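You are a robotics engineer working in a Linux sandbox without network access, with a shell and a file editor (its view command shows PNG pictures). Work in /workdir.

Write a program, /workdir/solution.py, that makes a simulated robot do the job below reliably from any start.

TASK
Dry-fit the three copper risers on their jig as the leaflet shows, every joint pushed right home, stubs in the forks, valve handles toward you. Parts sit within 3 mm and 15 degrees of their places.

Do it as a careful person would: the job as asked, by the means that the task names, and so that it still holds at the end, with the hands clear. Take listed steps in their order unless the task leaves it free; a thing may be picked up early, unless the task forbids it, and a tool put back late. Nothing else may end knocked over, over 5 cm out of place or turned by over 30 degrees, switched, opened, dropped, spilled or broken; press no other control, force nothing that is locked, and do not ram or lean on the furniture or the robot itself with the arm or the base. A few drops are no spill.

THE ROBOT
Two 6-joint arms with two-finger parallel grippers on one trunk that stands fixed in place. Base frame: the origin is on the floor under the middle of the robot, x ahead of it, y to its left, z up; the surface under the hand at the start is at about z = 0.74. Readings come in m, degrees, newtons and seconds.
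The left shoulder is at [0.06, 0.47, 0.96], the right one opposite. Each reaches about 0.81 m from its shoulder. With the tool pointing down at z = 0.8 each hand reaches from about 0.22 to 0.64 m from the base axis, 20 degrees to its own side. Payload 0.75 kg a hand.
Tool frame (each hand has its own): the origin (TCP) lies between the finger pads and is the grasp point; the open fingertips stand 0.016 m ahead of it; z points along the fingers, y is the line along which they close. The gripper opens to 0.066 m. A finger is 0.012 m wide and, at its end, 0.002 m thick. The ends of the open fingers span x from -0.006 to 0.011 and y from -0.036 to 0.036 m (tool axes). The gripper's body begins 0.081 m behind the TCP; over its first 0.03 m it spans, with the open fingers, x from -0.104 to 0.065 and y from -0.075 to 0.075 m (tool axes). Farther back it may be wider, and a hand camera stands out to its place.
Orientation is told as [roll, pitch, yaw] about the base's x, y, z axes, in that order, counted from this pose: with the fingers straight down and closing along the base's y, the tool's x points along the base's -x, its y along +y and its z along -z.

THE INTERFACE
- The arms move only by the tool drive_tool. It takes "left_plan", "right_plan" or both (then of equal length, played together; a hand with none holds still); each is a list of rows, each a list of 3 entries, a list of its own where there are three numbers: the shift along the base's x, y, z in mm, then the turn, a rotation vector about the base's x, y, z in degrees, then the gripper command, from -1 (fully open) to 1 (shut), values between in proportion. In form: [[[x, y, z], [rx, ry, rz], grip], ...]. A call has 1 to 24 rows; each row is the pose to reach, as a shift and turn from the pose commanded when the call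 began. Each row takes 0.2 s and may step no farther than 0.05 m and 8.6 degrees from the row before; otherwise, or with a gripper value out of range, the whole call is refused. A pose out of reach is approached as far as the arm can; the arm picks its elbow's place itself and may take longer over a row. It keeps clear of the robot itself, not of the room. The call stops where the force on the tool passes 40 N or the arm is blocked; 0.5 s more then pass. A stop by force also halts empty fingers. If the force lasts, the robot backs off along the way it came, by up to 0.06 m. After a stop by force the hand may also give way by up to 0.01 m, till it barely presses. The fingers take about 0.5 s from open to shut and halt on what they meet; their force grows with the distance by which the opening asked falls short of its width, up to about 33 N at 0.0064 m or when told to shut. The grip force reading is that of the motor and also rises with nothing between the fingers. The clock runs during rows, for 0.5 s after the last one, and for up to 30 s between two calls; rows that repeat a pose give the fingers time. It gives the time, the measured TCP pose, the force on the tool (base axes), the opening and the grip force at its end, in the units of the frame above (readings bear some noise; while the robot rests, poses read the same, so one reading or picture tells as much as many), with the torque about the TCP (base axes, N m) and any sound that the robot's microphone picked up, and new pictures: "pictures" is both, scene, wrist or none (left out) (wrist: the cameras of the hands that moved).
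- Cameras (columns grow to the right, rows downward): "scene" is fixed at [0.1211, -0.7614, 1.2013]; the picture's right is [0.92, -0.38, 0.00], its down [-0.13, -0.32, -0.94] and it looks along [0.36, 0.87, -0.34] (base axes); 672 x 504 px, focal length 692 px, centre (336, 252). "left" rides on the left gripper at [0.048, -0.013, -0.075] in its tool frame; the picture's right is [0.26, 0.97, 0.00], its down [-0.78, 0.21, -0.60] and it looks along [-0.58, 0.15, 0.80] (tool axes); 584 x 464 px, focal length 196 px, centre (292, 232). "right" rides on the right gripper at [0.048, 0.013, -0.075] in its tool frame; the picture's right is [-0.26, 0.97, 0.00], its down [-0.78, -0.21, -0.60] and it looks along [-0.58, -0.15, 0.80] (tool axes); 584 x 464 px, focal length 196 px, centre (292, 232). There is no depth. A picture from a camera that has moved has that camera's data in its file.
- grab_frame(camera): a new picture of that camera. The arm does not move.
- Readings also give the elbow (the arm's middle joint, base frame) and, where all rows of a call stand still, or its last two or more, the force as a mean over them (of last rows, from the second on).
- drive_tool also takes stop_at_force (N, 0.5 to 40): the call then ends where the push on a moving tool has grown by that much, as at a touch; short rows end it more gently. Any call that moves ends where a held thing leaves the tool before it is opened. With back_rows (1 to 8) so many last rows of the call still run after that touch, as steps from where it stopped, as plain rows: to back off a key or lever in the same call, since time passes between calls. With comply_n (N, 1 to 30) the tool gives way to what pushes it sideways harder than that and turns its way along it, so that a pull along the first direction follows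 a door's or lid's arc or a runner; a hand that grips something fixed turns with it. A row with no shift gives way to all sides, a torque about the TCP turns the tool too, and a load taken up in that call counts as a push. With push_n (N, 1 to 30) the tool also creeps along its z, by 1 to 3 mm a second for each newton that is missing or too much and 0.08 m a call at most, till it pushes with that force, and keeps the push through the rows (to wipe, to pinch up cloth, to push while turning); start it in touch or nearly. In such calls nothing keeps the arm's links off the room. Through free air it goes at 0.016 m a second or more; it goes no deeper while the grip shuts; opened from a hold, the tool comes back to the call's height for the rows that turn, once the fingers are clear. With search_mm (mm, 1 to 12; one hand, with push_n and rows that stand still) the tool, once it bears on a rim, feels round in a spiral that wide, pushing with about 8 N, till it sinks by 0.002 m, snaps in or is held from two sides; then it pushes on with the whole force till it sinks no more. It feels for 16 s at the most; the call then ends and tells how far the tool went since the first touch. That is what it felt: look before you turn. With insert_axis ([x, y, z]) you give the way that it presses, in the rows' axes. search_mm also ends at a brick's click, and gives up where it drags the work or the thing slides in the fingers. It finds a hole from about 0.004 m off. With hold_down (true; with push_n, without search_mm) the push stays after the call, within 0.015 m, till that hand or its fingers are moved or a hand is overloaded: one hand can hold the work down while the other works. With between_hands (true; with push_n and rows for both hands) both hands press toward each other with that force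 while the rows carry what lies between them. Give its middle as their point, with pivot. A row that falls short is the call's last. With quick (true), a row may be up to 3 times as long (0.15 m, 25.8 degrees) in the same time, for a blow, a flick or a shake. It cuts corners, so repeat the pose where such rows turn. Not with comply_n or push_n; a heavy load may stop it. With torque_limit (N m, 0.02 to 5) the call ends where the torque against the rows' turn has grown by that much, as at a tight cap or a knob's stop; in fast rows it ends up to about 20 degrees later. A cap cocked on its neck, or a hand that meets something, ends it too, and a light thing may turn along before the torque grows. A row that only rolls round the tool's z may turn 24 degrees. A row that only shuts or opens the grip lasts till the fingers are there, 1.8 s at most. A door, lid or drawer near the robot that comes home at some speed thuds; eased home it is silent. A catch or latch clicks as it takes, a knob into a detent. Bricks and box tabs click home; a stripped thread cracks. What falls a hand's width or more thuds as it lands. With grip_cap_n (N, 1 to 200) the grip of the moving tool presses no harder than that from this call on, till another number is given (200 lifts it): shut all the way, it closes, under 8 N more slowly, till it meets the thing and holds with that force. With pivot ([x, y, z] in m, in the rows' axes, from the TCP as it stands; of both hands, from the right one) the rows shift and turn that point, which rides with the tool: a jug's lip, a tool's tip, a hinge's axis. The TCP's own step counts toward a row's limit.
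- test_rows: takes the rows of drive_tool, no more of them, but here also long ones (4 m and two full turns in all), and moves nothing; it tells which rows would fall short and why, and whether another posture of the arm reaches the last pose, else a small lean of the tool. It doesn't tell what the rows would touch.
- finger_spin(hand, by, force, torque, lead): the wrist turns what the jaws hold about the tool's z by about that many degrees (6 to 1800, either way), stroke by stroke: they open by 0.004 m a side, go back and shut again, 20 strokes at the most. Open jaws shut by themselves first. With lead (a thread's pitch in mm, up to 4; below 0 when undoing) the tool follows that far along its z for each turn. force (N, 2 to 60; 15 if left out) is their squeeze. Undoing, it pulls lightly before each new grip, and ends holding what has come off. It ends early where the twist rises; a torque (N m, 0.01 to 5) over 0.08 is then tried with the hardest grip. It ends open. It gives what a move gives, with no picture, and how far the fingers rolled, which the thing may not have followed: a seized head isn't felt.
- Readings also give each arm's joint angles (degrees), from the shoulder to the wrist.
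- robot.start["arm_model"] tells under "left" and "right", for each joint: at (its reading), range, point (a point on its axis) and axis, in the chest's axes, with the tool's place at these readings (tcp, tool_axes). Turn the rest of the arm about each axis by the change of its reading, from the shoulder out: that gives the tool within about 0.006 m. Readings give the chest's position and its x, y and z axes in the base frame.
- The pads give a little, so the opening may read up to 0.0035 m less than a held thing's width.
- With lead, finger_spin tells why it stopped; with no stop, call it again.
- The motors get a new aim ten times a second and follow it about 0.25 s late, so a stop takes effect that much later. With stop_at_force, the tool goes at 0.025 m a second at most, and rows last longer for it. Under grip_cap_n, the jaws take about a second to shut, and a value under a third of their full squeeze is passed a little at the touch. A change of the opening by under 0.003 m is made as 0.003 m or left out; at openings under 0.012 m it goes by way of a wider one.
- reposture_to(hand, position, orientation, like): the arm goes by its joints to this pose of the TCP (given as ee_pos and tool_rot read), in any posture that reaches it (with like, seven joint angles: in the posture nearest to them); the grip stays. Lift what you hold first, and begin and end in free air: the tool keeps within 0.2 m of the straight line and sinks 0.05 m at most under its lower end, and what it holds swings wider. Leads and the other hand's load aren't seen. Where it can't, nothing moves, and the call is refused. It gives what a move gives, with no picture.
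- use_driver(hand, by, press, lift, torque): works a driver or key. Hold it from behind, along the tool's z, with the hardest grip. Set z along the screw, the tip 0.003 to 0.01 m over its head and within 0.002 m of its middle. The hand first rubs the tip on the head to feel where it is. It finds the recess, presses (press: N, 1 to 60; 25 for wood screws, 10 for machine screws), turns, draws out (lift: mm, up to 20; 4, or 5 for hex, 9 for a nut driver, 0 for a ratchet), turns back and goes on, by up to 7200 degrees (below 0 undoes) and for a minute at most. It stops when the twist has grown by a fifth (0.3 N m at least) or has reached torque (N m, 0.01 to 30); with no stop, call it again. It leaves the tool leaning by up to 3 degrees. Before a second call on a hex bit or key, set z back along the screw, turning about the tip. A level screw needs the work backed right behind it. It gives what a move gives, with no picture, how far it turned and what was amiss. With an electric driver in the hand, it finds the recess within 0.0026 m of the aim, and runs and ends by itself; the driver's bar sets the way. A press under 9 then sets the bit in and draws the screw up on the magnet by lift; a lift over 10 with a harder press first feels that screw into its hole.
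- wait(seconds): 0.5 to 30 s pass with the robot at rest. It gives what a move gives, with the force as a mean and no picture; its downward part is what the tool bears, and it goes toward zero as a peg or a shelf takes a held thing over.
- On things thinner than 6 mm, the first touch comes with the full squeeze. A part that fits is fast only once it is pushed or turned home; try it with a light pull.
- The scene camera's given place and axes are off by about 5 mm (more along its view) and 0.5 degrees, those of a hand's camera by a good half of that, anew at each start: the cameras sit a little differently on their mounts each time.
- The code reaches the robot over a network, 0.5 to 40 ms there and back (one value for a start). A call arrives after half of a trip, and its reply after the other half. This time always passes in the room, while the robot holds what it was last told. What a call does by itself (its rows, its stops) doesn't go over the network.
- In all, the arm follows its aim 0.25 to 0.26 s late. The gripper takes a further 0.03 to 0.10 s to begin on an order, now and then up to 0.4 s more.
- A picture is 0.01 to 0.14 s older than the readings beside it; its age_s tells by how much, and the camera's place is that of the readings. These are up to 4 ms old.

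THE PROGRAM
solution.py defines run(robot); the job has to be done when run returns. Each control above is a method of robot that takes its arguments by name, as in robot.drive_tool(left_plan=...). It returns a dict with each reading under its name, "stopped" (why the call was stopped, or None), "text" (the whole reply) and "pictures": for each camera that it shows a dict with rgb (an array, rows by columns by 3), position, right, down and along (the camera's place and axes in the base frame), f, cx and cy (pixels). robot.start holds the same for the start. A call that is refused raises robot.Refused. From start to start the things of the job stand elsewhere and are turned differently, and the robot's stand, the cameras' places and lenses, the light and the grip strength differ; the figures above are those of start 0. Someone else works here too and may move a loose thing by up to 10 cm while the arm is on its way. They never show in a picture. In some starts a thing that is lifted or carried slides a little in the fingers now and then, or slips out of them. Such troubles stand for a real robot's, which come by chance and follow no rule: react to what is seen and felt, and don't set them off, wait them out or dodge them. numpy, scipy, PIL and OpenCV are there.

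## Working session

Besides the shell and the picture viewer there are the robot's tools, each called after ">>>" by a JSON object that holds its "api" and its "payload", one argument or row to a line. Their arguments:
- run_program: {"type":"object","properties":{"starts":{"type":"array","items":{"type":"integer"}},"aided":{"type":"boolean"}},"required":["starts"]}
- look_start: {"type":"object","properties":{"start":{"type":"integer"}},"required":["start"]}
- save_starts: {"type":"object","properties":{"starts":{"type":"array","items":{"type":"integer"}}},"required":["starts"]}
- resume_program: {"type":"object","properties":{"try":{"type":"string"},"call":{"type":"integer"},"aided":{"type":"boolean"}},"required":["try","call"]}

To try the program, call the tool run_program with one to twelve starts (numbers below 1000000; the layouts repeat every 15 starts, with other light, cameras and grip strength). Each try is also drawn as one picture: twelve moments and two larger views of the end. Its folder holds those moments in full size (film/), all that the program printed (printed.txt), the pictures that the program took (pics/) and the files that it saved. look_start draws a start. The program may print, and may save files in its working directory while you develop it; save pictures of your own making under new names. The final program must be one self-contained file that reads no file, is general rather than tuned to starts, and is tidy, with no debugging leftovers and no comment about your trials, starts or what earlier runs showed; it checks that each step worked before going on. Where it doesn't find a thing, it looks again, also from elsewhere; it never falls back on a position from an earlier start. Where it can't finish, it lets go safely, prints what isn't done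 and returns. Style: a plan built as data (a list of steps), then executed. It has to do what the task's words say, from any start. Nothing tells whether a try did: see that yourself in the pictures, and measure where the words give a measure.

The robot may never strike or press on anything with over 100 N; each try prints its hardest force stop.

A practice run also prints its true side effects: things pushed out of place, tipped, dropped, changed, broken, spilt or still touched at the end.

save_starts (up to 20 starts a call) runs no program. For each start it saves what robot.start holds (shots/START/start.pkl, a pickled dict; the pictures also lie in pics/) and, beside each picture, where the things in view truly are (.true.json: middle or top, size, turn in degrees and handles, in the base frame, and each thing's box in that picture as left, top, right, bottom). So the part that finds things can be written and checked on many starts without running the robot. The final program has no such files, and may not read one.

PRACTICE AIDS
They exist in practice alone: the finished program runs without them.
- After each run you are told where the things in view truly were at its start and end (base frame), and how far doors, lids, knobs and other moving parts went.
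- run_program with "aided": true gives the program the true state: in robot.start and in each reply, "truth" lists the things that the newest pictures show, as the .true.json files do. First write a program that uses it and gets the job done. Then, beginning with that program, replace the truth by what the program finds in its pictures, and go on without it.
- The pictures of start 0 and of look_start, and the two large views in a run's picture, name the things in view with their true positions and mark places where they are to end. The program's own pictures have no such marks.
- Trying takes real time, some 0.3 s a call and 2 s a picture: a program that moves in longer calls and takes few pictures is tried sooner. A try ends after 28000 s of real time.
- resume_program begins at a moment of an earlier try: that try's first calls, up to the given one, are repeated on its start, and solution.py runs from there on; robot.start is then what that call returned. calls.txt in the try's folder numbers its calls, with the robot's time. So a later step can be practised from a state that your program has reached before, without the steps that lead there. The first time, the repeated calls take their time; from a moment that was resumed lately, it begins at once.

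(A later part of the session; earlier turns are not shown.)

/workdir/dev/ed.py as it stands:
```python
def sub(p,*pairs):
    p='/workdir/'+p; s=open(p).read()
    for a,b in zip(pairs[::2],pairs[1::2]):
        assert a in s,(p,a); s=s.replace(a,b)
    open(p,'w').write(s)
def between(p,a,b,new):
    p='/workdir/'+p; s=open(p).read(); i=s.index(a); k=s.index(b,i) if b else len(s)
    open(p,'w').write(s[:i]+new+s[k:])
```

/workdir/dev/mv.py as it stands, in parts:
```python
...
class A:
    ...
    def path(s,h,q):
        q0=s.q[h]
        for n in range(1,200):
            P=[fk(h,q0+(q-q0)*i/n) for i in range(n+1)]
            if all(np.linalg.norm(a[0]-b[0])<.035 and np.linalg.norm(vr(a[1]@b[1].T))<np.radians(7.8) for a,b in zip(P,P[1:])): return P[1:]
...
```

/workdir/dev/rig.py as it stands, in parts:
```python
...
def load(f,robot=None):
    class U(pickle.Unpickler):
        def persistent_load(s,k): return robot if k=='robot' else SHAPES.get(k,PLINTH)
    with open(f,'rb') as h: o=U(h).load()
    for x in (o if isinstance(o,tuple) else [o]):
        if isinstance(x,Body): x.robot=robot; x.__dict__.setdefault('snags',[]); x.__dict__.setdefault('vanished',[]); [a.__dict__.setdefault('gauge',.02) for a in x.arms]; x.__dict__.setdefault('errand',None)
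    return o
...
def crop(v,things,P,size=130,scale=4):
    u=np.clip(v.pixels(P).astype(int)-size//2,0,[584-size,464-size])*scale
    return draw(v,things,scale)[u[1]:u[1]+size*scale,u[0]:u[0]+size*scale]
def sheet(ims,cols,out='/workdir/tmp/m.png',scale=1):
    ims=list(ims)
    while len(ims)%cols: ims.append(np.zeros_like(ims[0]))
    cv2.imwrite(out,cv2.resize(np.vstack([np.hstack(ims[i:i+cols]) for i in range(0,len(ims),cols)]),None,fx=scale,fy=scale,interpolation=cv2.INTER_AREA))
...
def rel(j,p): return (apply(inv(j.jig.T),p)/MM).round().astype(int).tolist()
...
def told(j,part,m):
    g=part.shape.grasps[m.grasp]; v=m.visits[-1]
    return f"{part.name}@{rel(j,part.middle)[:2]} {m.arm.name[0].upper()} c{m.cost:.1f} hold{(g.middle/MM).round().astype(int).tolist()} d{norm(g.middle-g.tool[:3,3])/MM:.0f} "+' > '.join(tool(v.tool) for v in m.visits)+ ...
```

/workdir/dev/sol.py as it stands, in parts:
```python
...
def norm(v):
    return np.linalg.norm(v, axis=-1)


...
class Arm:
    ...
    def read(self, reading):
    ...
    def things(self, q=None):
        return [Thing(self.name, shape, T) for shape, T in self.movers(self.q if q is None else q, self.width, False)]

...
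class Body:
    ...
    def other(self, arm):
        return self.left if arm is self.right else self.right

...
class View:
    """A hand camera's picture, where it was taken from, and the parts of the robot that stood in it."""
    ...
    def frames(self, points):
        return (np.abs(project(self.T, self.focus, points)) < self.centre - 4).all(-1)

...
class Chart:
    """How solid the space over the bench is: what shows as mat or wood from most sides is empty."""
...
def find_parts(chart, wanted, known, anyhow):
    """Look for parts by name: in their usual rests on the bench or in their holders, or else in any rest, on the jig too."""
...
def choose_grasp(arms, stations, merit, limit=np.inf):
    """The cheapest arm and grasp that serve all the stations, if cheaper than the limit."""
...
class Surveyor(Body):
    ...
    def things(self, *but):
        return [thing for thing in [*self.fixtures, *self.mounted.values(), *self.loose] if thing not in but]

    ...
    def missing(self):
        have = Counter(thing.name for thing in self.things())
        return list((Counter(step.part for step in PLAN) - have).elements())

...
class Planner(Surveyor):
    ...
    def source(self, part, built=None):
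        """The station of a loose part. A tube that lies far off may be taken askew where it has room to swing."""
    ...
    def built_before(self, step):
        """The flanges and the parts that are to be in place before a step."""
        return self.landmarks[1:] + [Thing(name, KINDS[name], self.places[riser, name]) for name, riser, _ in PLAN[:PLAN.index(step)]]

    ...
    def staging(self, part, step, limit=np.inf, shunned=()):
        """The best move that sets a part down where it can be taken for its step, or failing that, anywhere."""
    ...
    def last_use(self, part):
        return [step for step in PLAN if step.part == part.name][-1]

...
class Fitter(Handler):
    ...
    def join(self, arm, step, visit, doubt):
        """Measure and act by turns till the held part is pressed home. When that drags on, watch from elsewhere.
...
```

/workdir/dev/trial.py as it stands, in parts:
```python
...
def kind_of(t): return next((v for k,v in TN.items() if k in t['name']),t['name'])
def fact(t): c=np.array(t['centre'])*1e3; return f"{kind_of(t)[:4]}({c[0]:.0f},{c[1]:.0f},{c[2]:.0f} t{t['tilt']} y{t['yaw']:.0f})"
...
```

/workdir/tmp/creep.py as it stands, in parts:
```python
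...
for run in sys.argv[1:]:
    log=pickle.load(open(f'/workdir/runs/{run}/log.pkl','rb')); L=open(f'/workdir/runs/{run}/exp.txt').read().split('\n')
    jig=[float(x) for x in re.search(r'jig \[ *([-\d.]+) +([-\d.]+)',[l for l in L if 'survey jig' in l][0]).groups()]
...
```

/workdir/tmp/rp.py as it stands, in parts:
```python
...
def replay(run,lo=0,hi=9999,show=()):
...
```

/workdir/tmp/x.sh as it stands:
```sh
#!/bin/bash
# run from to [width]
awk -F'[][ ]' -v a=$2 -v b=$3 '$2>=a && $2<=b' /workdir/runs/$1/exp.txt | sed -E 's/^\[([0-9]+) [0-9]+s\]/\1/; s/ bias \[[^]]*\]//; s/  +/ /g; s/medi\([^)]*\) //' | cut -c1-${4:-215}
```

```bash
cd /workdir && tmp/x.sh 044_start39 100 400 260 | grep -v -E 'hover|meas|push to' | head -80
```

```text
103 width 0.0151
121 search done, missing [] ['cap[429, -108, 748]', 'long[687, -278, 750]', 'tee[381, -234, 749]', 'cap[368, 180, 748]', 'elbo[512, -30, 749]', 'long[609, -252, 756]', 'cap[412, 160, 748]', 'shor[432, -165, 762]', 'long[490, -240, 749]', 'red [467, -264, 766]'
121 == recovered, missing [] clock 307 cpu 36 mem 446
121 take medium tube@[-89, 218] L c12.4 hold[0, 0, 45] d2 az-1/t30/r180 > az-70/t30/r-180 STAGE[-200, 10, 14]
126 sight True 0.56 [-0.2 -0.9 -0.1] [-0. -0. 0.] [555.8 161.8 778.5] medi(556,168,778 t0 y90)
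129 width 0.0146
136 set down
136 take medium tube@[-201, 10] R c12.2 hold[0, 0, 38] d2 az109/t60/r-0 > az-1/t60/r-0
141 sight True 0.86 [-0. -0.1 0.5] [-0. 0. -0.] [442.9 -43.9 774. ] medi(445,-42,772 t0 y23)
148 width 0.0144
152 watch d211 axis64 own71
193 watch d208 axis73 own70
236 !! ['right hand out of reach, approached as far as the arm can: row 12 (row 12: joint 2 at its end (1 is at the shoulder); short by 0.004 m and 0.0 degrees)']
239 !! ['right hand out of reach, approached as far as the arm can: row 9 (row 9: joint 2 at its end (1 is at the shoulder); short by 0.008 m and 1.0 degrees)']
242 watch d216 axis68 own66
247 watch d211 axis74 own69
250 !! ['right hand out of reach, approached as far as the arm can: row 8 (row 8: joint 2 at its end (1 is at the shoulder); short by 0.01 m and 1.0 degrees)']
253 !! ['right hand out of reach, approached as far as the arm can: row 6 (row 6: joint 2 at its end (1 is at the shoulder); short by 0.008 m and 1.0 degrees)']
285 watch d220 axis35 own67
305 watch d211 axis79 own35
352 == mount cold medium tube -> ['review'] clock 822 cpu 72 mem 446
359 fault amiss 0.73 0.13 flan[-0.1 -0.1 0.3|-0 -0 0] medi[0.0 0.0 0.0|0 0 0] rel -0.3 
367 fault amiss 0.70 0.19 flan[-0.1 0.0 0.4|-0 -0 -0] medi[0.0 0.0 0.0|0 0 0] rel -0.4 
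367 == review cold medium tube -> ['refit'] clock 869 cpu 76 mem 446
368 RECOVER the right arm finds no clear way ['work', 'refit', 'approach', 'go']
368 == recovered, missing [] clock 875 cpu 89 mem 446
385 == refit cold medium tube -> ['mount', 'review'] clock 939 cpu 93 mem 446
385 take medium tube@[-41, 172] L c12.5 hold[0, 0, 45] d2 az-0/t50/r0 > az-21/t50/r0 STAGE[-200, 10, 14]
390 sight True 0.59 [ 3.7 -1. 2.2] [-1. 0. 0.] [607.5 115.5 780.8] medi(604,122,778 t0 y90)
394 width 0.0144
400 set down
400 take medium tube@[-199, 10] R c12.3 hold[0, 0, 52] d12 az-1/t50/r180 > az65/t50/r180
```

```bash
cd /workdir && tmp/x.sh 044_start39 90 104 200; tmp/x.sh 044_start39 400 1400 330 | grep -v -E 'hover|meas|push to' | head -70; ls runs/044_start39/cp*
```

```text
94 set down
94 take medium tube@[-138, 172] R c12.8 hold[0, 0, 52] d12 az60/t50/r-180 > az65/t50/r180
99 sight True 0.75 [ 1.5 2.1 -0.4] [ 0. -0. 0.] [508.6 118.9 778.3] medi(508,122,778 t0 y90)
103 width 0.0151
104 !! ['stopped in row 1 (right hand): the held thing left the tool; the commanded pose is now the measured one']
104 RECOVER stopped in row 1 (right hand): the held thing left the tool; the commanded pose is now the measured one ['work', 'mount', 'bring', 'go', 'move', 'play']
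400 set down
400 take medium tube@[-199, 10] R c12.3 hold[0, 0, 52] d12 az-1/t50/r180 > az65/t50/r180
406 sight True 0.72 [-3.3 2.7 -0.3] [0. 0. 0.] [441.4 -42.2 773.3] medi(443,-39,772 t0 y69)
413 width 0.0144
418 watch d197 axis74 own79
425 !! ['right hand out of reach, approached as far as the arm can: row 13 (row 13: joint 2 at its end (1 is at the shoulder); short by 0.003 m and 0.0 degrees)']
454 lay [1.7 0.2 5.3]
461 lay [ 0.6 -1.8 2. ]
468 fault None 0.67 0.73 flan[0.3 -0.3 0.1|-0 0 0] medi[-0.0 0.5 -0.7|0 1 0] rel -0.8 medi(645,-50,800 t0 y129)
468 == mount cold medium tube -> [] clock 1144 cpu 114 mem 446
476 fault None 0.70 0.72 flan[-0.3 -0.2 0.2|-0 -0 0] medi[0.1 0.1 -0.3|-1 1 -0] rel -0.5 medi(645,-50,800 t0 y129)
476 == review cold medium tube -> [] clock 1170 cpu 116 mem 446
476 RECOVER a medium tube lies where no hand can take it ['work', 'mount', 'fetch', 'next_move']
488 search done, missing ['medium tube', 'medium tube'] ['cap[429, -108, 748]', 'long[687, -278, 750]', 'tee[381, -234, 749]', 'cap[368, 180, 748]', 'elbo[512, -30, 749]', 'long[609, -252, 756]', 'cap[412, 160, 748]', 'shor[432, -165, 762]', 'long[490, -240, 749]', 'red [467, -264, 766]', 'shor[384, -43, 763]', 'blue[438, 29, 76
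488 == recovered, missing ['medium tube', 'medium tube'] clock 1456 cpu 794 mem 446
488 RECOVER no medium tube is to be found ['work', 'mount', 'fetch', 'next_move']
555 search done, missing [] ['cap[429, -108, 748]', 'long[687, -278, 750]', 'tee[381, -234, 749]', 'cap[368, 180, 748]', 'elbo[512, -30, 749]', 'long[609, -252, 756]', 'cap[412, 160, 748]', 'shor[432, -165, 762]', 'long[490, -240, 749]', 'red [467, -264, 766]', 'shor[384, -43, 763]', 'blue[438, 29, 766]', 'tee[408, 104, 750]', '
555 == recovered, missing [] clock 1643 cpu 826 mem 446
555 take medium tube@[-33, -159] R c7.4 hold[0, 0, 24] d2 az76/t41/r-15 > az-1/t50/r180 STAGE[-200, 10, 14]
558 sight False 0.03 [ 1. -0.8 0.1] [ 0. -0. 1.] [ 609.7 -215.6 774.9] medi(645,-50,800 t0 y129)
558 RECOVER a medium tube is not where it was ['work', 'mount', 'fetch', 'carry', 'take']
568 search done, missing [] ['cap[429, -108, 748]', 'long[687, -278, 750]', 'tee[381, -234, 749]', 'cap[368, 180, 748]', 'elbo[512, -30, 749]', 'long[609, -252, 756]', 'cap[412, 160, 748]', 'shor[432, -165, 762]', 'long[490, -240, 749]', 'red [467, -264, 766]', 'shor[384, -43, 763]', 'blue[438, 29, 766]', 'tee[408, 104, 750]', '
568 == recovered, missing [] clock 1680 cpu 838 mem 446
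568 take medium tube@[-201, -213] R c11.0 hold[0, 0, 52] d12 az-48/t10/r-89 > az-101/t0/r-180 STAGE[-200, 10, -10]
571 sight False 0.07 [ 2.7 -1. 0.1] [ 0. -0. -3.] [ 442.4 -267.1 749.4] medi(645,-50,800 t0 y129)
571 RECOVER a medium tube is not where it was ['work', 'mount', 'fetch', 'carry', 'take']
582 search done, missing [] ['cap[429, -108, 748]', 'long[687, -278, 750]', 'tee[381, -234, 749]', 'cap[368, 180, 748]', 'elbo[512, -30, 749]', 'long[609, -252, 756]', 'cap[412, 160, 748]', 'shor[432, -165, 762]', 'long[490, -240, 749]', 'red [467, -264, 766]', 'shor[384, -43, 763]', 'blue[438, 29, 766]', 'tee[408, 104, 750]', '
582 == recovered, missing [] clock 1721 cpu 849 mem 446
582 take medium tube@[11, 169] L c8.2 hold[0, 0, 52] d12 az-11/t60/r-0 > az-66/t60/r0
586 sight False 0.00 [ 0. -0. 0.] [ 0. -0. 0.] [656.5 112.9 779.6] medi(517,145,768 t90 y161)
586 RECOVER a medium tube is not where it was ['work', 'mount', 'fetch', 'take']
639 search done, missing [] ['cap[429, -108, 748]', 'long[687, -278, 750]', 'tee[381, -234, 749]', 'cap[368, 180, 748]', 'elbo[512, -30, 749]', 'long[609, -252, 756]', 'cap[412, 160, 748]', 'shor[432, -165, 762]', 'long[490, -240, 749]', 'red [467, -264, 766]', 'shor[384, -43, 763]', 'blue[438, 29, 766]', 'tee[408, 104, 750]', '
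639 == recovered, missing [] clock 1882 cpu 885 mem 446
639 take medium tube@[-70, -25] R c11.5 hold[0, 0, 52] d12 az-1/t20/r-91 > az-101/t0/r-180 STAGE[-200, 10, -10]
642 sight True 0.52 [-3.2 -0.9 0.1] [-0. -0. -0.] [570. -81.3 767.5] medi(645,-50,800 t0 y129)
649 width 0.0
655 set down
655 take medium tube@[-197, 15] L c8.9 hold[0, 0, 45] d12 az-101/t20/r-180 > az-66/t70/r0
660 sight False 0.01 [ 2.3 -0.5 0. ] [-0. 0. 1.] [448.1 -39.8 749. ] medi(517,145,768 t90 y161)
660 RECOVER a medium tube is not where it was ['work', 'mount', 'fetch', 'take']
679 search done, missing [] ['cap[429, -108, 748]', 'long[687, -278, 750]', 'tee[381, -234, 749]', 'cap[368, 180, 748]', 'elbo[512, -30, 749]', 'long[609, -252, 756]', 'cap[412, 160, 748]', 'shor[432, -165, 762]', 'long[490, -240, 749]', 'red [467, -264, 766]', 'shor[384, -43, 763]', 'blue[438, 29, 766]', 'tee[408, 104, 750]', '
679 == recovered, missing [] clock 2022 cpu 919 mem 446
679 take medium tube@[8, 218] L c8.4 hold[0, 0, 52] d12 az9/t60/r-0 > az-66/t60/r0
682 sight False 0.02 [-0.1 -0.2 -0.2] [ 0. -0. 0.] [653.5 161.5 779.3] medi(517,145,768 t90 y161)
682 RECOVER a medium tube is not where it was ['work', 'mount', 'fetch', 'take']
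737 search done, missing [] ['cap[429, -108, 748]', 'long[687, -278, 750]', 'tee[381, -234, 749]', 'cap[368, 180, 748]', 'elbo[512, -30, 749]', 'long[609, -252, 756]', 'cap[412, 160, 748]', 'shor[432, -165, 762]', 'long[490, -240, 749]', 'red [467, -264, 766]', 'shor[384, -43, 763]', 'blue[438, 29, 766]', 'tee[408, 104, 750]', '
737 == recovered, missing [] clock 2192 cpu 956 mem 446
737 RECOVER a medium tube lies where no hand can take it ['work', 'mount', 'fetch', 'next_move']
749 search done, missing [] ['cap[429, -108, 748]', 'long[687, -278, 750]', 'tee[381, -234, 749]', 'cap[368, 180, 748]', 'elbo[512, -30, 749]', 'long[609, -252, 756]', 'cap[412, 160, 748]', 'shor[432, -165, 762]', 'long[490, -240, 749]', 'red [467, -264, 766]', 'shor[384, -43, 763]', 'blue[438, 29, 766]', 'tee[408, 104, 750]', '
749 == recovered, missing [] clock 2253 cpu 984 mem 446
749 RECOVER None None
749 == recovered, missing [] clock 2253 cpu 986 mem 446
749 UNDONE ['mount medium tube of the hot riser', 'mount medium tube of the return riser', 'mount tee of the cold riser', 'mount tee of the hot riser', 'mount elbow of the return riser', 'mount long tube of the cold riser', 'mount long tube of the hot riser', 'mount long tube of the return riser', 'mount cap of the cold riser', 
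runs/044_start39/cp0066.pkl
runs/044_start39/cp0121.pkl
runs/044_start39/cp0352.pkl
runs/044_start39/cp0367.pkl
runs/044_start39/cp0368.pkl
runs/044_start39/cp0385.pkl
runs/044_start39/cp0468.pkl
runs/044_start39/cp0476.pkl
runs/044_start39/cp0488.pkl
runs/044_start39/cp0555.pkl
runs/044_start39/cp0568.pkl
runs/044_start39/cp0582.pkl
runs/044_start39/cp0639.pkl
runs/044_start39/cp0679.pkl
runs/044_start39/cp0737.pkl
runs/044_start39/cp0749.pkl
```

```bash
cd /workdir && export OMP_NUM_THREADS=1 && cat > tmp/v1.py <<'E'
import sys; sys.path.insert(0,'/workdir/dev')
from trial import *
run=sys.argv[1]
log=pickle.load(open(f'/workdir/runs/{run}/log.pkl','rb'))
for n in map(int,sys.argv[3:]):
    j=load(f'/workdir/runs/{run}/cp{n:04d}.pkl')
    T=next(x[2]['truth'] for x in log[:n][::-1] if x[2].get('truth'))
    print(n,'jig',(j.jig.T[:3,3]/MM).round(),[((p.middle/MM).round().tolist(),rel(j,p.middle),round(p.T[2,2],1)) for p in j.loose if sys.argv[2] in p.name],[fact(t) for t in T if sys.argv[2] in kind_of(t)])
E
python3 tmp/v1.py 044_start39 medium 66 121 352 385 476 488 555 568 749; python3 tmp/v1.py 044_start41 long 97 475 487 498 508 518; ls runs/044_start39 runs/044_start39/pics | grep -v -E '_[msg].jpg' | head -40
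```

```text
66 jig [644. -56. 760.] [([556.0, 163.0, 779.0], [-89, 218, 19], np.float64(1.0)), ([604.0, 116.0, 779.0], [-41, 172, 19], np.float64(1.0)), ([507.0, 117.0, 779.0], [-138, 172, 20], np.float64(1.0))] ['medi(508,122,778 t0 y90)', 'medi(556,168,778 t0 y90)', 'medi(604,122,778 t0 y90)']
121 jig [644. -56. 760.] [([556.0, 163.0, 779.0], [-89, 218, 19], np.float64(1.0)), ([604.0, 116.0, 779.0], [-41, 172, 19], np.float64(1.0)), ([596.0, -184.0, 750.0], [-47, -129, -10], np.float64(0.0))] ['medi(515,140,782 t43 y91)', 'medi(556,168,778 t0 y90)', 'medi(604,122,778 t0 y90)']
352 jig [644. -56. 760.] [([604.0, 116.0, 779.0], [-41, 172, 19], np.float64(1.0)), ([596.0, -184.0, 750.0], [-47, -129, -10], np.float64(0.0))] ['medi(517,145,768 t90 y161)', 'medi(774,-111,748 t90 y144)', 'medi(604,122,778 t0 y90)']
385 jig [644. -56. 760.] [([604.0, 116.0, 779.0], [-41, 172, 19], np.float64(1.0)), ([596.0, -184.0, 750.0], [-47, -129, -10], np.float64(0.0))] ['medi(517,145,768 t90 y161)', 'medi(774,-111,748 t90 y144)', 'medi(604,122,778 t0 y90)']
476 jig [644. -56. 760.] [([596.0, -184.0, 750.0], [-47, -129, -10], np.float64(0.0))] ['medi(517,145,768 t90 y161)', 'medi(774,-111,748 t90 y144)', 'medi(645,-50,800 t0 y129)']
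488 jig [644. -56. 760.] [] ['medi(517,145,768 t90 y161)', 'medi(774,-111,748 t90 y144)', 'medi(645,-50,800 t0 y129)']
555 jig [644. -56. 760.] [([771.0, -118.0, 751.0], [128, -61, -9], np.float64(-0.0)), ([609.0, -215.0, 775.0], [-33, -159, 15], np.float64(-0.0))] ['medi(517,145,768 t90 y161)', 'medi(774,-111,748 t90 y144)', 'medi(645,-50,800 t0 y129)']
568 jig [644. -56. 760.] [([771.0, -118.0, 751.0], [128, -61, -9], np.float64(-0.0)), ([441.0, -267.0, 749.0], [-201, -213, -11], np.float64(0.0))] ['medi(517,145,768 t90 y161)', 'medi(774,-111,748 t90 y144)', 'medi(645,-50,800 t0 y129)']
749 jig [644. -56. 760.] [([506.0, 320.0, 774.0], [-141, 375, 15], np.float64(1.0)), ([772.0, -117.0, 751.0], [129, -60, -9], np.float64(0.0))] ['medi(517,145,768 t90 y161)', 'medi(774,-111,748 t90 y144)', 'medi(645,-50,800 t0 y129)']
runs/044_start39:
calls.txt
cp0066.pkl
cp0121.pkl
cp0352.pkl
cp0367.pkl
cp0368.pkl
cp0385.pkl
cp0468.pkl
cp0476.pkl
cp0488.pkl
cp0555.pkl
cp0568.pkl
cp0582.pkl
cp0639.pkl
cp0679.pkl
cp0737.pkl
cp0749.pkl
exp.txt
film
film.png
fits
log.pkl
pics
printed.txt
solution.py

runs/044_start39/pics:
000_left.json
000_left.png
000_right.json
000_right.png
000_scene.json
000_scene.png
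004_left.json
004_left.png
006_left.json
006_left.png
009_left.json
009_left.pngTraceback (most recent call last):
  File "/workdir/tmp/v1.py", line 6, in <module>
    j=load(f'/workdir/runs/{run}/cp{n:04d}.pkl')
  File "/workdir/dev/rig.py", line 15, in load
    with open(f,'rb') as h: o=U(h).load()
         ~~~~^^^^^^^^
FileNotFoundError: [Errno 2] No such file or directory: '/workdir/runs/044_start41/cp0097.pkl'
```

```bash
cd /workdir && export OMP_NUM_THREADS=1 && cat > dev/replay.py <<'E'
from trial import *
import json
def views_of(run,cp,a,b):
    "job at a checkpoint, and the views taken in calls a..b"
    d=f'/workdir/runs/{run}'; log=pickle.load(open(d+'/log.pkl','rb')); j=load(f'{d}/cp{cp:04d}.pkl'); V=[]
    for arm in j.arms: arm.held=None
    for n in range(1,b+1):
        name,k,r=log[n-1]
        if 'left_ee_pos' in r and n>a-30:
            for arm in j.arms: arm.read(r)
        if name=='grab_frame' and n>=a:
            c=k['camera']; m=json.load(open(f'{d}/pics/{n:03d}_{c}.json')); arm=getattr(j,c)
            m['rgb']=cv2.imread(f'{d}/pics/{n:03d}_{c}.png')[...,::-1].copy(); v=View(m,arm,j.other(arm)); v.n=n; V.append(v)
    return j,V,next(x[2]['truth'] for x in log[:b][::-1] if x[2].get('truth'))
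E
cat runs/044_start39/pics/004_left.json | head -40 | tr -d '\n '; echo; ls runs/044_start39/pics | sed -n '40,90p' | tr '\n' ' '; sed -n 100,125p runs/044_start39/calls.txt | cut -c1-100; ls runs/044_start41/cp0*
```

```text
{"position":[0.2853,0.1981,1.0104],"right":[0.2655,0.9639,-0.0215],"down":[0.7257,-0.1851,0.6627],"along":[0.6348,-0.1915,-0.7486],"f":195.9,"cx":292.0,"cy":232.0,"age_s":0.038}
049_right.png 052_right.json 052_right.png 054_right.json 054_right.png 057_right.json 057_right.png 062_left.json 062_left.png 064_left.json 064_left.png 068_left.json 068_left.png 070_left.json 070_left.png 073_left.json 073_left.png 077_right.json 077_right.png 079_right.json 079_right.png 082_right.json 082_right.png 084_right.json 084_right.png 091_right.json 091_right.png 109_left.json 109_left.png 126_right.json 126_right.png 137_left.json 137_left.png 140_left.json 140_left.png 145_left.json 145_left.png 148_left.json 148_left.png 158_left.json 158_left.png 175_right.json 175_right.png 189_right.json 189_right.png 190_left.json 190_left.png 202_right.json 202_right.png 203_left.json 203_left.png 100 246.3 s drive_tool
101 247.7 s drive_tool
102 248.8 s drive_tool
103 251.5 s drive_tool
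104 252.8 s drive_tool
105 258.2 s drive_tool
106 259.5 s drive_tool
107 264.9 s drive_tool
108 264.9 s grab_frame
109 268.6 s drive_tool
110 274.4 s drive_tool
111 274.4 s grab_frame
112 277.8 s drive_tool
113 283.8 s drive_tool
114 284.5 s drive_tool
115 284.5 s grab_frame
116 287.9 s drive_tool
117 292.8 s drive_tool
118 292.8 s grab_frame
119 300.6 s drive_tool
120 303.7 s drive_tool
121 307.0 s drive_tool
122 317.9 s drive_tool
123 319.1 s drive_tool
124 324.4 s drive_tool
125 326.4 s drive_tool
runs/044_start41/cp0067.pkl
runs/044_start41/cp0106.pkl
runs/044_start41/cp0139.pkl
runs/044_start41/cp0141.pkl
runs/044_start41/cp0142.pkl
runs/044_start41/cp0179.pkl
runs/044_start41/cp0212.pkl
runs/044_start41/cp0263.pkl
runs/044_start41/cp0280.pkl
runs/044_start41/cp0302.pkl
runs/044_start41/cp0311.pkl
runs/044_start41/cp0371.pkl
runs/044_start41/cp0404.pkl
runs/044_start41/cp0437.pkl
runs/044_start41/cp0475.pkl
runs/044_start41/cp0487.pkl
runs/044_start41/cp0498.pkl
runs/044_start41/cp0508.pkl
runs/044_start41/cp0518.pkl
runs/044_start41/cp0528.pkl
runs/044_start41/cp0576.pkl
runs/044_start41/cp0629.pkl
runs/044_start41/cp0679.pkl
runs/044_start41/cp0713.pkl
runs/044_start41/cp0746.pkl
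runs/044_start41/cp0807.pkl
runs/044_start41/cp0824.pkl
runs/044_start41/cp0854.pkl
runs/044_start41/cp0889.pkl
runs/044_start41/cp0922.pkl
runs/044_start41/cp0951.pkl
runs/044_start41/cp0958.pkl
runs/044_start41/cp0967.pkl
runs/044_start41/cp0976.pkl
runs/044_start41/cp0995.pkl
```

```bash
cd /workdir && export OMP_NUM_THREADS=1 && ls runs/044_start39/pics/*.png | sed 's/.*\///; s/.png//' | tr '\n' ' '; echo; grep grab runs/044_start39/calls.txt | cut -d' ' -f1 | tr '\n' ' '; python3 tmp/v1.py 044_start41 long 67 106 475 487 498 508 518 528
```

```text
000_left 000_right 000_scene 004_left 006_left 009_left 011_left 015_left 018_left 020_left 023_left 025_left 028_left 032_right 035_right 037_right 040_right 044_right 047_right 049_right 052_right 054_right 057_right 062_left 064_left 068_left 070_left 073_left 077_right 079_right 082_right 084_right 091_right 109_left 126_right 137_left 140_left 145_left 148_left 158_left 175_right 189_right 190_left 202_right 203_left 204_right 206_left 218_right 219_left 235_right 236_left 248_right 249_left 261_right 262_left 274_right 275_left 281_right 282_left 284_right 285_left 287_right 288_left 289_right 290_left 293_right 294_left 296_right 297_left 299_right 300_left 302_right 303_left 309_right 310_left 317_right 318_left 324_right 325_left 333_right 334_left 340_right 341_left 348_right 349_left 350_right 351_left 354_right 355_left 356_right 357_left 358_right 359_left 360_right 361_left 362_right 363_left 364_right 365_left 366_right 367_left 368_right 369_left 370_right 371_left 372_right 373_left 374_right 375_left 376_right 377_left 378_right 379_left 380_right 381_left 382_right 383_left 384_right 385_left 386_right 387_left 388_right 389_left 390_right 391_left 392_right 393_left 394_right 395_left 396_right 397_left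 404_left 408_right 412_left 416_right 441_left 458_right 472_right 473_left 479_right 480_left 487_right 488_left 493_right 494_left 502_right 503_left 509_right 510_left 516_right 517_left 522_right 523_left 526_left 531_right 549_left 551_left 553_left 555_left 557_left 560_right 562_right 564_right 566_right 570_left 572_left 574_left 577_left 579_left 584_right 587_right 589_right 591_right 594_left 597_left 600_left 602_left 605_left 609_right 611_right 613_right 615_right 619_right 621_right 623_right 625_right 627_right 632_right 636_right 639_right 641_right 643_right 648_left 650_left 652_left 654_left 656_left 658_left 660_left 662_left 664_left 666_left 669_right 672_right 674_right 676_right 680_left 682_left 684_left 687_left 689_left 693_right 695_right 697_right 700_right 706_right 724_left 729_right 734_left 740_right 742_right 747_left 749_left 751_left 753_left 755_left 757_left 759_left 761_left 764_left 766_left 771_right 773_right 775_right 777_right 781_left 783_left 785_left 788_left 791_left 795_right 797_right 799_right 802_right 805_right 808_right 811_right 814_right 
3 5 7 9 12 14 16 18 20 22 25 27 29 31 34 36 38 40 42 44 47 49 52 54 56 59 61 63 65 70 85 99 108 111 115 118 126 141 153 154 165 166 167 168 179 180 194 195 206 207 218 219 230 231 237 238 240 241 243 244 245 246 248 249 251 252 254 255 257 258 264 265 271 272 278 279 286 287 293 294 300 301 302 303 306 307 308 309 310 311 312 313 314 315 316 317 318 319 320 321 322 323 324 325 326 327 328 329 330 331 332 333 334 335 336 337 338 339 340 341 342 343 344 345 346 347 348 349 355 359 363 367 390 406 419 420 426 427 433 434 439 440 448 449 455 456 462 463 467 468 471 476 490 492 494 496 498 501 503 505 507 511 513 515 517 519 524 527 529 531 534 537 540 542 545 548 550 552 554 558 560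 562 564 566 571 574 577 579 581 586 588 590 592 594 596 598 600 602 604 607 609 611 613 617 619 621 624 626 630 632 634 637 642 660 665 670 675 677 682 684 686 688 690 692 694 696 699 701 706 708 710 712 715 717 719 722 725 729 731 733 736 739 742 744 747 67 jig [ 598. -100.  758.] [([676.0, -257.0, 748.0], [79, -156, -10], np.float64(-0.0)), ([481.0, -169.0, 747.0], [-116, -69, -10], np.float64(0.0)), ([463.0, -280.0, 747.0], [-134, -180, -10], np.float64(-0.0))] ['long(674,-256,748 t90 y-4)', 'long(479,-169,748 t90 y17)', 'long(461,-279,748 t90 y0)']
106 jig [ 598. -100.  758.] [([676.0, -257.0, 748.0], [79, -156, -10], np.float64(-0.0)), ([463.0, -280.0, 747.0], [-134, -180, -10], np.float64(-0.0)), ([497.0, -113.0, 747.0], [-101, -13, -10], np.float64(0.0))] ['long(674,-256,748 t90 y-4)', 'long(495,-113,748 t90 y-165)', 'long(461,-279,748 t90 y0)']
475 jig [ 598. -100.  758.] [([497.0, -113.0, 747.0], [-101, -13, -10], np.float64(0.0))] ['long(534,-20,845 t89 y88)', 'long(495,-113,748 t90 y-165)', 'long(535,-100,845 t90 y88)']
487 jig [ 598. -100.  758.] [([496.0, -111.0, 747.0], [-102, -11, -10], np.float64(-0.0))] ['long(534,-20,845 t89 y88)', 'long(495,-113,748 t90 y-165)', 'long(535,-100,845 t90 y88)']
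498 jig [ 598. -100.  758.] [([496.0, -114.0, 746.0], [-101, -14, -11], np.float64(-0.0))] ['long(534,-20,845 t89 y88)', 'long(495,-113,748 t90 y-165)', 'long(535,-100,845 t90 y88)']
508 jig [ 598. -100.  758.] [([496.0, -113.0, 747.0], [-101, -13, -10], np.float64(-0.0))] ['long(534,-20,845 t89 y88)', 'long(495,-113,748 t90 y-165)', 'long(535,-100,845 t90 y88)']
518 jig [ 598. -100.  758.] [([497.0, -114.0, 747.0], [-101, -14, -10], np.float64(-0.0))] ['long(534,-20,845 t89 y88)', 'long(495,-113,748 t90 y-165)', 'long(535,-100,845 t90 y88)']
528 jig [ 598. -100.  758.] [([496.0, -112.0, 746.0], [-102, -12, -12], np.float64(-0.0))] ['long(534,-20,845 t89 y88)', 'long(495,-113,748 t90 y-165)', 'long(535,-100,845 t90 y88)']
```

```bash
cd /workdir && export OMP_NUM_THREADS=1 && python3 - <<'E'
import sys; sys.path.insert(0,'dev')
from ed import *
between('dev/replay.py',"    for n in range(1,b+1):","    return j,V",'''    P=sorted(glob.glob(d+'/pics/*.png'))[3:]; P.sort(key=lambda p:int(os.path.basename(p).split('_')[0])); i=-1
    for n in range(1,b+1):
        name,k,r=log[n-1]; i+=name=='grab_frame'
        if 'left_ee_pos' in r and n>a-30:
            for arm in j.arms: arm.read(r)
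        if name=='grab_frame' and n>=a:
            c=k['camera']; assert c in P[i]; m=json.load(open(P[i][:-3]+'json')); arm=getattr(j,c)
            m['rgb']=cv2.imread(P[i])[...,::-1].copy(); v=View(m,arm,j.other(arm)); v.n=n; V.append(v)
''')
E
cat > tmp/v2.py <<'E'
import sys; sys.path.insert(0,'/workdir/dev')
from replay import *
for n in (106,475,487,528):
    j=load(f'/workdir/runs/044_start41/cp{n:04d}.pkl')
    part=[p for p in j.loose if p.name=='long tube'][-1]
    for built in (None,j.built_before(j.last_use(part))):
        m=choose_grasp(j.arms,[j.source(part,built)],part.shape.carrying); print(n,m and told(j,part,m))
    t=time.process_time(); m=j.staging(part,j.last_use(part)); print('  staging',m and told(j,part,m),time.process_time()-t)
E
python3 tmp/v2.py; tmp/x.sh 044_start41 97 150 200 | grep -v -E 'hover|meas|push'; tmp/x.sh 044_start41 518 545 200 | grep -v -E 'hover|meas|push'
```

```text
106 long tube@[-101, -13] R c2.6 hold[0, 0, 82] d12 az-29/t14/r-134 STAGE[-101, -13, -10]
106 None
  staging None 0.8726086
475 None
475 None
  staging None 1.1735013100000007
487 None
487 None
  staging None 1.0740139000000006
528 long tube@[-102, -12] R c11.4 hold[0, 0, 54] d12 az79/t22/r-28 STAGE[-102, -12, -10]
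528 long tube@[-102, -12] R c12.3 hold[0, 0, 40] d12 az79/t22/r-28 STAGE[-102, -12, -10]
  staging long tube@[-102, -12] R c16.4 hold[0, 0, 54] d12 az79/t22/r-28 > az-20/t20/r-0 STAGE[-170, 10, -10] 3.262442559
97 set down
97 RECOVER a long tube is not where it was ['work', 'mount', 'fetch', 'take_stock']
106 search done, missing [] ['shor[715, 109, 762]', 'cap[338, 120, 746]', 'cap[622, -362, 747]', 'long[676, -257, 748]', 'cap[395, -178, 746]', 'elbo[405, -113, 746]', 'tee[390, 30, 747]', 'medi[509, 
106 == recovered, missing [] clock 261 cpu 31 mem 511
106 take medium tube@[-137, 173] R c6.4 hold[0, 0, 45] d12 az70/t40/r-0 > az84/t40/r-0
110 sight True 0.77 [-0.1 0.6 -0.5] [-0. -0. -0.] [460.5 73.4 776.1] medi(458,72,778 t0 y90)
115 width 0.014
118 watch d146 axis78 own104
132 lay [ 0. -0.2 0.9]
139 fault None 0.70 0.75 flan[-0.1 0.2 0.6|0 -0 0] medi[0.1 -0.1 -0.4|-0 -0 -0] rel -1.0 medi(595,-100,800 t0 y105)
139 == mount cold medium tube -> [] clock 335 cpu 53 mem 511
139 take medium tube@[-41, 172] L c6.6 hold[0, 0, 52] d12 az10/t60/r0 > az-72/t60/r0
141 RECOVER the left arm finds no clear way ['work', 'mount', 'fetch', 'take', 'approach', 'go']
141 == recovered, missing [] clock 351 cpu 69 mem 511
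141 take medium tube@[-89, 219] L c8.9 hold[0, 0, 59] d12 az-10/t50/r-0 > az-66/t50/r0
142 RECOVER the left arm finds no clear way ['work', 'mount', 'fetch', 'take', 'approach', 'go']
142 == recovered, missing [] clock 368 cpu 85 mem 511
142 take medium tube@[-89, 219] L c9.2 hold[0, 0, 59] d8 az-10/t60/r180 > az-72/t60/r-180
146 sight True 0.78 [ 0.5 -0.7 -0.5] [ 0. -0. 0.] [509.8 117.7 776.9] medi(506,118,778 t0 y90)
149 width 0.0144
518 search done, missing [] ['shor[715, 109, 762]', 'cap[338, 120, 746]', 'cap[622, -362, 747]', 'cap[395, -178, 746]', 'shor[352, 196, 760]', 'red [331, -175, 763]', 'arre[336, -279, 779]', 'blue[338
518 == recovered, missing [] clock 1176 cpu 188 mem 511
518 RECOVER a long tube lies where no hand can take it ['work', 'mount', 'fetch', 'next_move']
528 search done, missing [] ['shor[715, 109, 762]', 'cap[338, 120, 746]', 'cap[622, -362, 747]', 'cap[395, -178, 746]', 'shor[352, 196, 760]', 'red [331, -175, 763]', 'arre[336, -279, 779]', 'blue[338
528 == recovered, missing [] clock 1209 cpu 197 mem 511
528 take long tube@[-102, -12] R c16.8 hold[0, 0, 54] d12 az79/t22/r-28 > az-0/t20/r-0
531 sight True 0.69 [ 0.8 -1.2 -0.7] [ 0. 0. -0.] [ 496.4 -113.3 746.9] long(495,-113,748 t90 y-165)
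538 width 0.0148
541 watch d169 axis82 own75
```

```bash
cd /workdir && export OMP_NUM_THREADS=1 && cat > tmp/v3.py <<'E'
import sys,re; sys.path.insert(0,'/workdir/dev')
from replay import *
O=Chart.outlined
def outlined(c,part,things):
    s=O(c,part,things); C.append((s,copy.copy(part))); return s
Chart.outlined=outlined
G=Chart.guesses
Chart.guesses=lambda c,k,r,h,n,t:G(c,k,r,6 if h>1 else h,n,t)
for run in sys.argv[1:]:
    L=open(f'/workdir/runs/{run}/exp.txt').read().split('\n'); a=None
    for l in L:
        if 'RECOVER' in l: a=int(l[1:].split()[0])
        if 'search done' in l and a:
            b=int(l[1:].split()[0]); cps=sorted(int(f[-8:-4]) for f in glob.glob(f'/workdir/runs/{run}/cp*.pkl'))
            j,V,T=views_of(run,b,a+1,b); j0=load(f'/workdir/runs/{run}/cp{max(c for c in cps if c<=a):04d}.pkl')
            new=[p for p in j.loose if all(norm(p.middle-o.middle)>1e-4 for o in j0.loose)]
            j.loose=[p for p in j.loose if p not in new]; C=[]; t=time.process_time()
            if not j.missing(): continue
            F=find_parts(Chart(V,j.jig.T),j.missing(),j.things(),True)
            def err(p): return min([norm(np.array(t['centre'])-p.middle)/MM for t in T if kind_of(t)==p.name]+[999])
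            print(run,a,b,len(V),'views',j.missing(),f'{time.process_time()-t:.0f}s FOUND',[(rel(j,p.middle),round(err(p))) for p in F])
            print('    ',' '.join(f"{s:.2f}{rel(j,p.middle)}{'*' if err(p)<12 else ''}".replace(' ','') for s,p in sorted(C,key=lambda c:-c[0])[:7]),flush=True)
E
python3 tmp/v3.py 044_start39 > tmp/o1.txt 2>&1 & python3 tmp/v3.py 044_start36 044_start41 042_start15 042_start16 042_start21 042_start22 042_start24 042_start26 > tmp/o2.txt 2>&1; wait; cat tmp/o1.txt tmp/o2.txt | cut -c1-220
```

```text
044_start39 104 121 4 views ['medium tube', 'short tube', 'arrester'] 7s FOUND [([-45, -131, -10], 310)]
     0.61[-88,218,19]* 0.60[-45,-131,-10] 0.49[-32,57,22] 0.49[-42,172,20]* 0.49[-71,83,8] 0.49[-41,172,20]* 0.48[-33,60,23]
044_start39 476 488 0 views ['medium tube', 'medium tube'] 0s FOUND []
     0.00[-137,172,20] 0.00[-137,218,20] 0.00[-89,172,20] 0.00[-89,218,20] 0.00[-41,172,20] 0.00[-41,218,20] 0.00[7,172,20]
044_start39 488 555 27 views ['medium tube', 'medium tube'] 9s FOUND [([128, -61, -9], 8), ([-185, -314, 20], 371)]
     0.73[128,-61,-9]* 0.54[39,-218,1] 0.53[-185,-314,20] 0.53[38,-225,0] 0.53[-154,-170,7] 0.53[42,-207,0] 0.51[43,-202,0]
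044_start39 558 568 4 views ['medium tube'] 3s FOUND [([-70, 34, 8], 84)]
     0.57[-70,34,8] 0.55[-70,12,8] 0.52[-70,45,8] 0.50[-31,-185,13] 0.48[-246,-188,2] 0.46[-204,-213,-10] 0.46[-70,55,8]
044_start39 571 582 4 views ['medium tube'] 1s FOUND [([42, 32, -11], 70)]
     0.79[13,11,38] 0.75[42,32,-11] 0.68[11,169,20] 0.67[11,169,20] 0.60[-255,36,-10] 0.59[-14,-8,38] 0.37[-163,-184,14]
044_start39 586 639 22 views ['medium tube'] 8s FOUND [([-69, -21, 8], 83)]
     0.52[-69,-21,8] 0.50[-70,84,7] 0.45[-71,-13,8] 0.43[-71,-8,8] 0.41[-71,2,8] 0.41[-22,-176,21] 0.40[-28,-177,39]
044_start39 660 679 4 views ['medium tube'] 1s FOUND [([8, 217, 20], 138)]
     0.65[8,217,20] 0.65[8,217,20] 0.32[-89,171,20] 0.30[-134,218,20] 0.29[-135,219,20] 0.28[-40,219,20] 0.28[-197,101,14]
044_start39 682 737 22 views ['medium tube'] 8s FOUND []
     0.52[-35,-123,-11] 0.48[-69,72,8] 0.47[-135,369,14] 0.46[-31,-122,-11] 0.45[-70,86,8] 0.44[-69,89,9] 0.43[-123,386,14]
044_start39 737 749 4 views ['medium tube'] 1s FOUND [([128, -60, -9], 8)]
     0.72[128,-60,-9]* 0.41[7,219,20] 0.40[119,-74,-9] 0.39[7,218,20] 0.31[8,173,20] 0.30[8,173,20] 0.28[27,-34,8]
044_start36 193 204 4 views ['medium tube'] 1s FOUND [([-89, 218, 20], 2)]
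     0.64[-89,218,20]* 0.63[-89,218,19]* 0.53[-181,-117,14] 0.43[-54,-253,-10] 0.41[-89,218,44] 0.40[-105,-252,-10] 0.38[-100,-162,14]
044_start41 97 106 4 views ['long tube', 'arrester', 'arrester'] 4s FOUND [([-100, -13, -10], 3), ([-206, -136, 22], 72)]
     0.73[-100,-13,-10]* 0.58[-104,1,-10] 0.57[69,-144,1] 0.57[-96,-27,-10] 0.54[-206,-136,22] 0.46[-97,1,40] 0.39[69,-162,-5]
044_start41 475 487 4 views ['long tube'] 1s FOUND [([-101, -13, -10], 2)]
     0.79[-101,-13,-10]* 0.58[-97,-27,-10] 0.51[-93,-43,-10] 0.31[-106,8,-11]
044_start41 487 498 4 views ['long tube'] 1s FOUND [([-101, -14, -11], 3)]
     0.67[-101,-14,-11]* 0.58[-96,-35,-11] 0.47[-104,-3,-11]* 0.43[-109,12,-11]
044_start41 498 508 4 views ['long tube'] 1s FOUND [([-101, -13, -10], 1)]
     0.79[-101,-13,-10]* 0.53[-97,-28,-10] 0.06[10,250,-10] 0.05[-110,248,-10] 0.00[-76,248,-10] 0.00[-11,248,-10] 0.00[-46,248,-10]
044_start41 508 518 4 views ['long tube'] 1s FOUND [([-101, -14, -10], 2)]
     0.78[-101,-14,-10]* 0.58[-97,-27,-11] 0.47[-106,5,-11] 0.31[-216,-313,20]
044_start41 518 528 4 views ['long tube'] 1s FOUND [([-103, -9, -11], 4)]
     0.63[-103,-9,-11]* 0.00[-76,248,-10] 0.00[-60,248,-10] 0.00[-43,248,-10]
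042_start15 651 662 4 views ['cap'] 1s FOUND [([92, 70, -11], 7)]
     0.81[92,70,-11]* 0.69[-82,55,9] 0.55[84,-132,-12]* 0.46[92,70,-10]* 0.37[84,-117,-8] 0.35[85,-137,-9]* 0.20[17,38,7]
042_start16 354 363 4 views ['long tube'] 1s FOUND [([-147, -33, -10], 4)]
     0.77[-147,-33,-10]* 0.57[-135,-24,-10] 0.39[-105,246,-10] 0.00[-93,247,-10]
042_start21 455 464 4 views ['cap'] 1s FOUND [([-170, 52, -11], 3)]
     0.71[-170,52,-11]* 0.53[-70,-19,8] 0.40[-169,52,-10]* 0.31[-93,245,-10] 0.31[-93,246,-11] 0.30[-189,68,7] 0.24[-69,-20,7]
042_start21 626 672 18 views ['long tube', 'cap'] 4s FOUND [([-96, 80, -9], 78)]
     0.55[-96,80,-9] 0.47[-95,81,-11] 0.45[-165,-298,20] 0.43[-166,-283,20] 0.42[-224,-314,20] 0.41[-222,-310,19] 0.40[-115,275,25]
042_start22 685 731 18 views ['elbow', 'long tube', 'cap'] 8s FOUND [([-128, -42, -10], 7)]
     0.75[-128,-42,-10]* 0.61[-134,-29,-10] 0.59[-123,-57,-10] 0.50[-69,-125,-10] 0.47[-70,82,7] 0.46[-150,-141,-10] 0.45[-36,-124,-10]
042_start22 841 872 13 views ['cap'] 3s FOUND [([39, 379, -10], 343)]
     0.58[39,379,-10] 0.51[-69,82,8] 0.51[41,383,-10] 0.48[-70,76,8] 0.47[-69,89,8] 0.45[-69,92,7] 0.45[-68,83,6]
042_start24 71 81 4 views ['short tube'] 1s FOUND [([-108, -55, 5], 5)]
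     0.65[-108,-55,5]* 0.55[-235,361,19] 0.52[-226,138,7] 0.36[-72,-2,6] 0.24[-134,8,16] 0.20[-199,102,5] 0.18[-38,-80,22]
042_start24 147 156 4 views ['medium tube'] 3s FOUND [([-41, 172, 20], 7)]
     0.82[34,16,-10] 0.81[35,1,-11] 0.74[35,-82,-10] 0.63[52,-234,-10] 0.62[-26,-238,-11] 0.54[7,218,44] 0.53[-41,172,20]*
042_start24 837 893 22 views ['red valve'] 3s FOUND [([-175, -205, 6], 5)]
     0.55[-175,-205,6]* 0.42[-166,-211,6]* 0.33[-166,-218,7] 0.31[-187,-217,6] 0.26[-207,255,-4] 0.23[-228,261,-3] 0.22[-229,253,-3]
042_start24 893 915 9 views ['red valve'] 10s FOUND []
     0.45[-172,-207,6]* 0.43[-166,-227,7] 0.41[-164,-218,6] 0.36[-178,-204,7]* 0.33[-229,266,6] 0.32[-221,270,7] 0.32[-163,-206,-3]
042_start24 941 952 4 views ['red valve'] 2s FOUND [([-238, -3, 7], 4)]
     0.69[-238,-3,7]* 0.53[-243,-12,7] 0.48[-221,-8,7] 0.47[-236,-22,7] 0.28[-227,1,-3] 0.23[-224,-2,-3] 0.22[-236,-2,-4]*
042_start24 961 973 4 views ['red valve'] 2s FOUND [([-242, -2, 7], 4)]
     0.61[-242,-2,7]* 0.42[-231,0,6]* 0.39[-226,-6,7] 0.32[-208,256,-4] 0.31[-246,-11,5] 0.23[-232,7,-5] 0.19[-248,-12,-4]
042_start24 982 994 4 views ['red valve'] 2s FOUND [([-240, -6, 7], 3)]
     0.69[-240,-6,7]* 0.54[-235,-25,7] 0.49[-222,-11,7] 0.48[-243,-15,7] 0.34[-207,257,-3] 0.32[-206,251,-4] 0.30[-229,254,-4]
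042_start24 1004 1060 22 views ['red valve'] 4s FOUND [([-243, -9, 7], 4)]
     0.60[-243,-9,7]* 0.42[-236,-5,6]* 0.40[-245,-17,6] 0.36[-226,-9,7] 0.32[-207,250,-3] 0.29[-228,262,-3] 0.26[-209,250,-4]
042_start24 1060 1081 9 views ['red valve'] 10s FOUND []
     0.47[-243,-10,7]* 0.44[-232,-27,6] 0.42[-245,-7,6]* 0.41[-226,-25,6] 0.39[-225,-11,6] 0.38[-239,-26,7] 0.37[-246,-17,6]
```

```bash
cd /workdir && export OMP_NUM_THREADS=1 && cat > tmp/v4.py <<'E'
import sys,re; sys.path.insert(0,'/workdir/dev')
from replay import *
j,V,T=views_of('044_start39',555,489,555)
P=np.array([.517,.140,.768]); V=[v for v in V if v.frames(P)]; V.sort(key=lambda v:norm(v.eye-P))
sheet([crop(v,[],P,200,3) for v in V[:6]],3,scale=.8)
E
python3 tmp/v4.py
```

```text
(no output)
```

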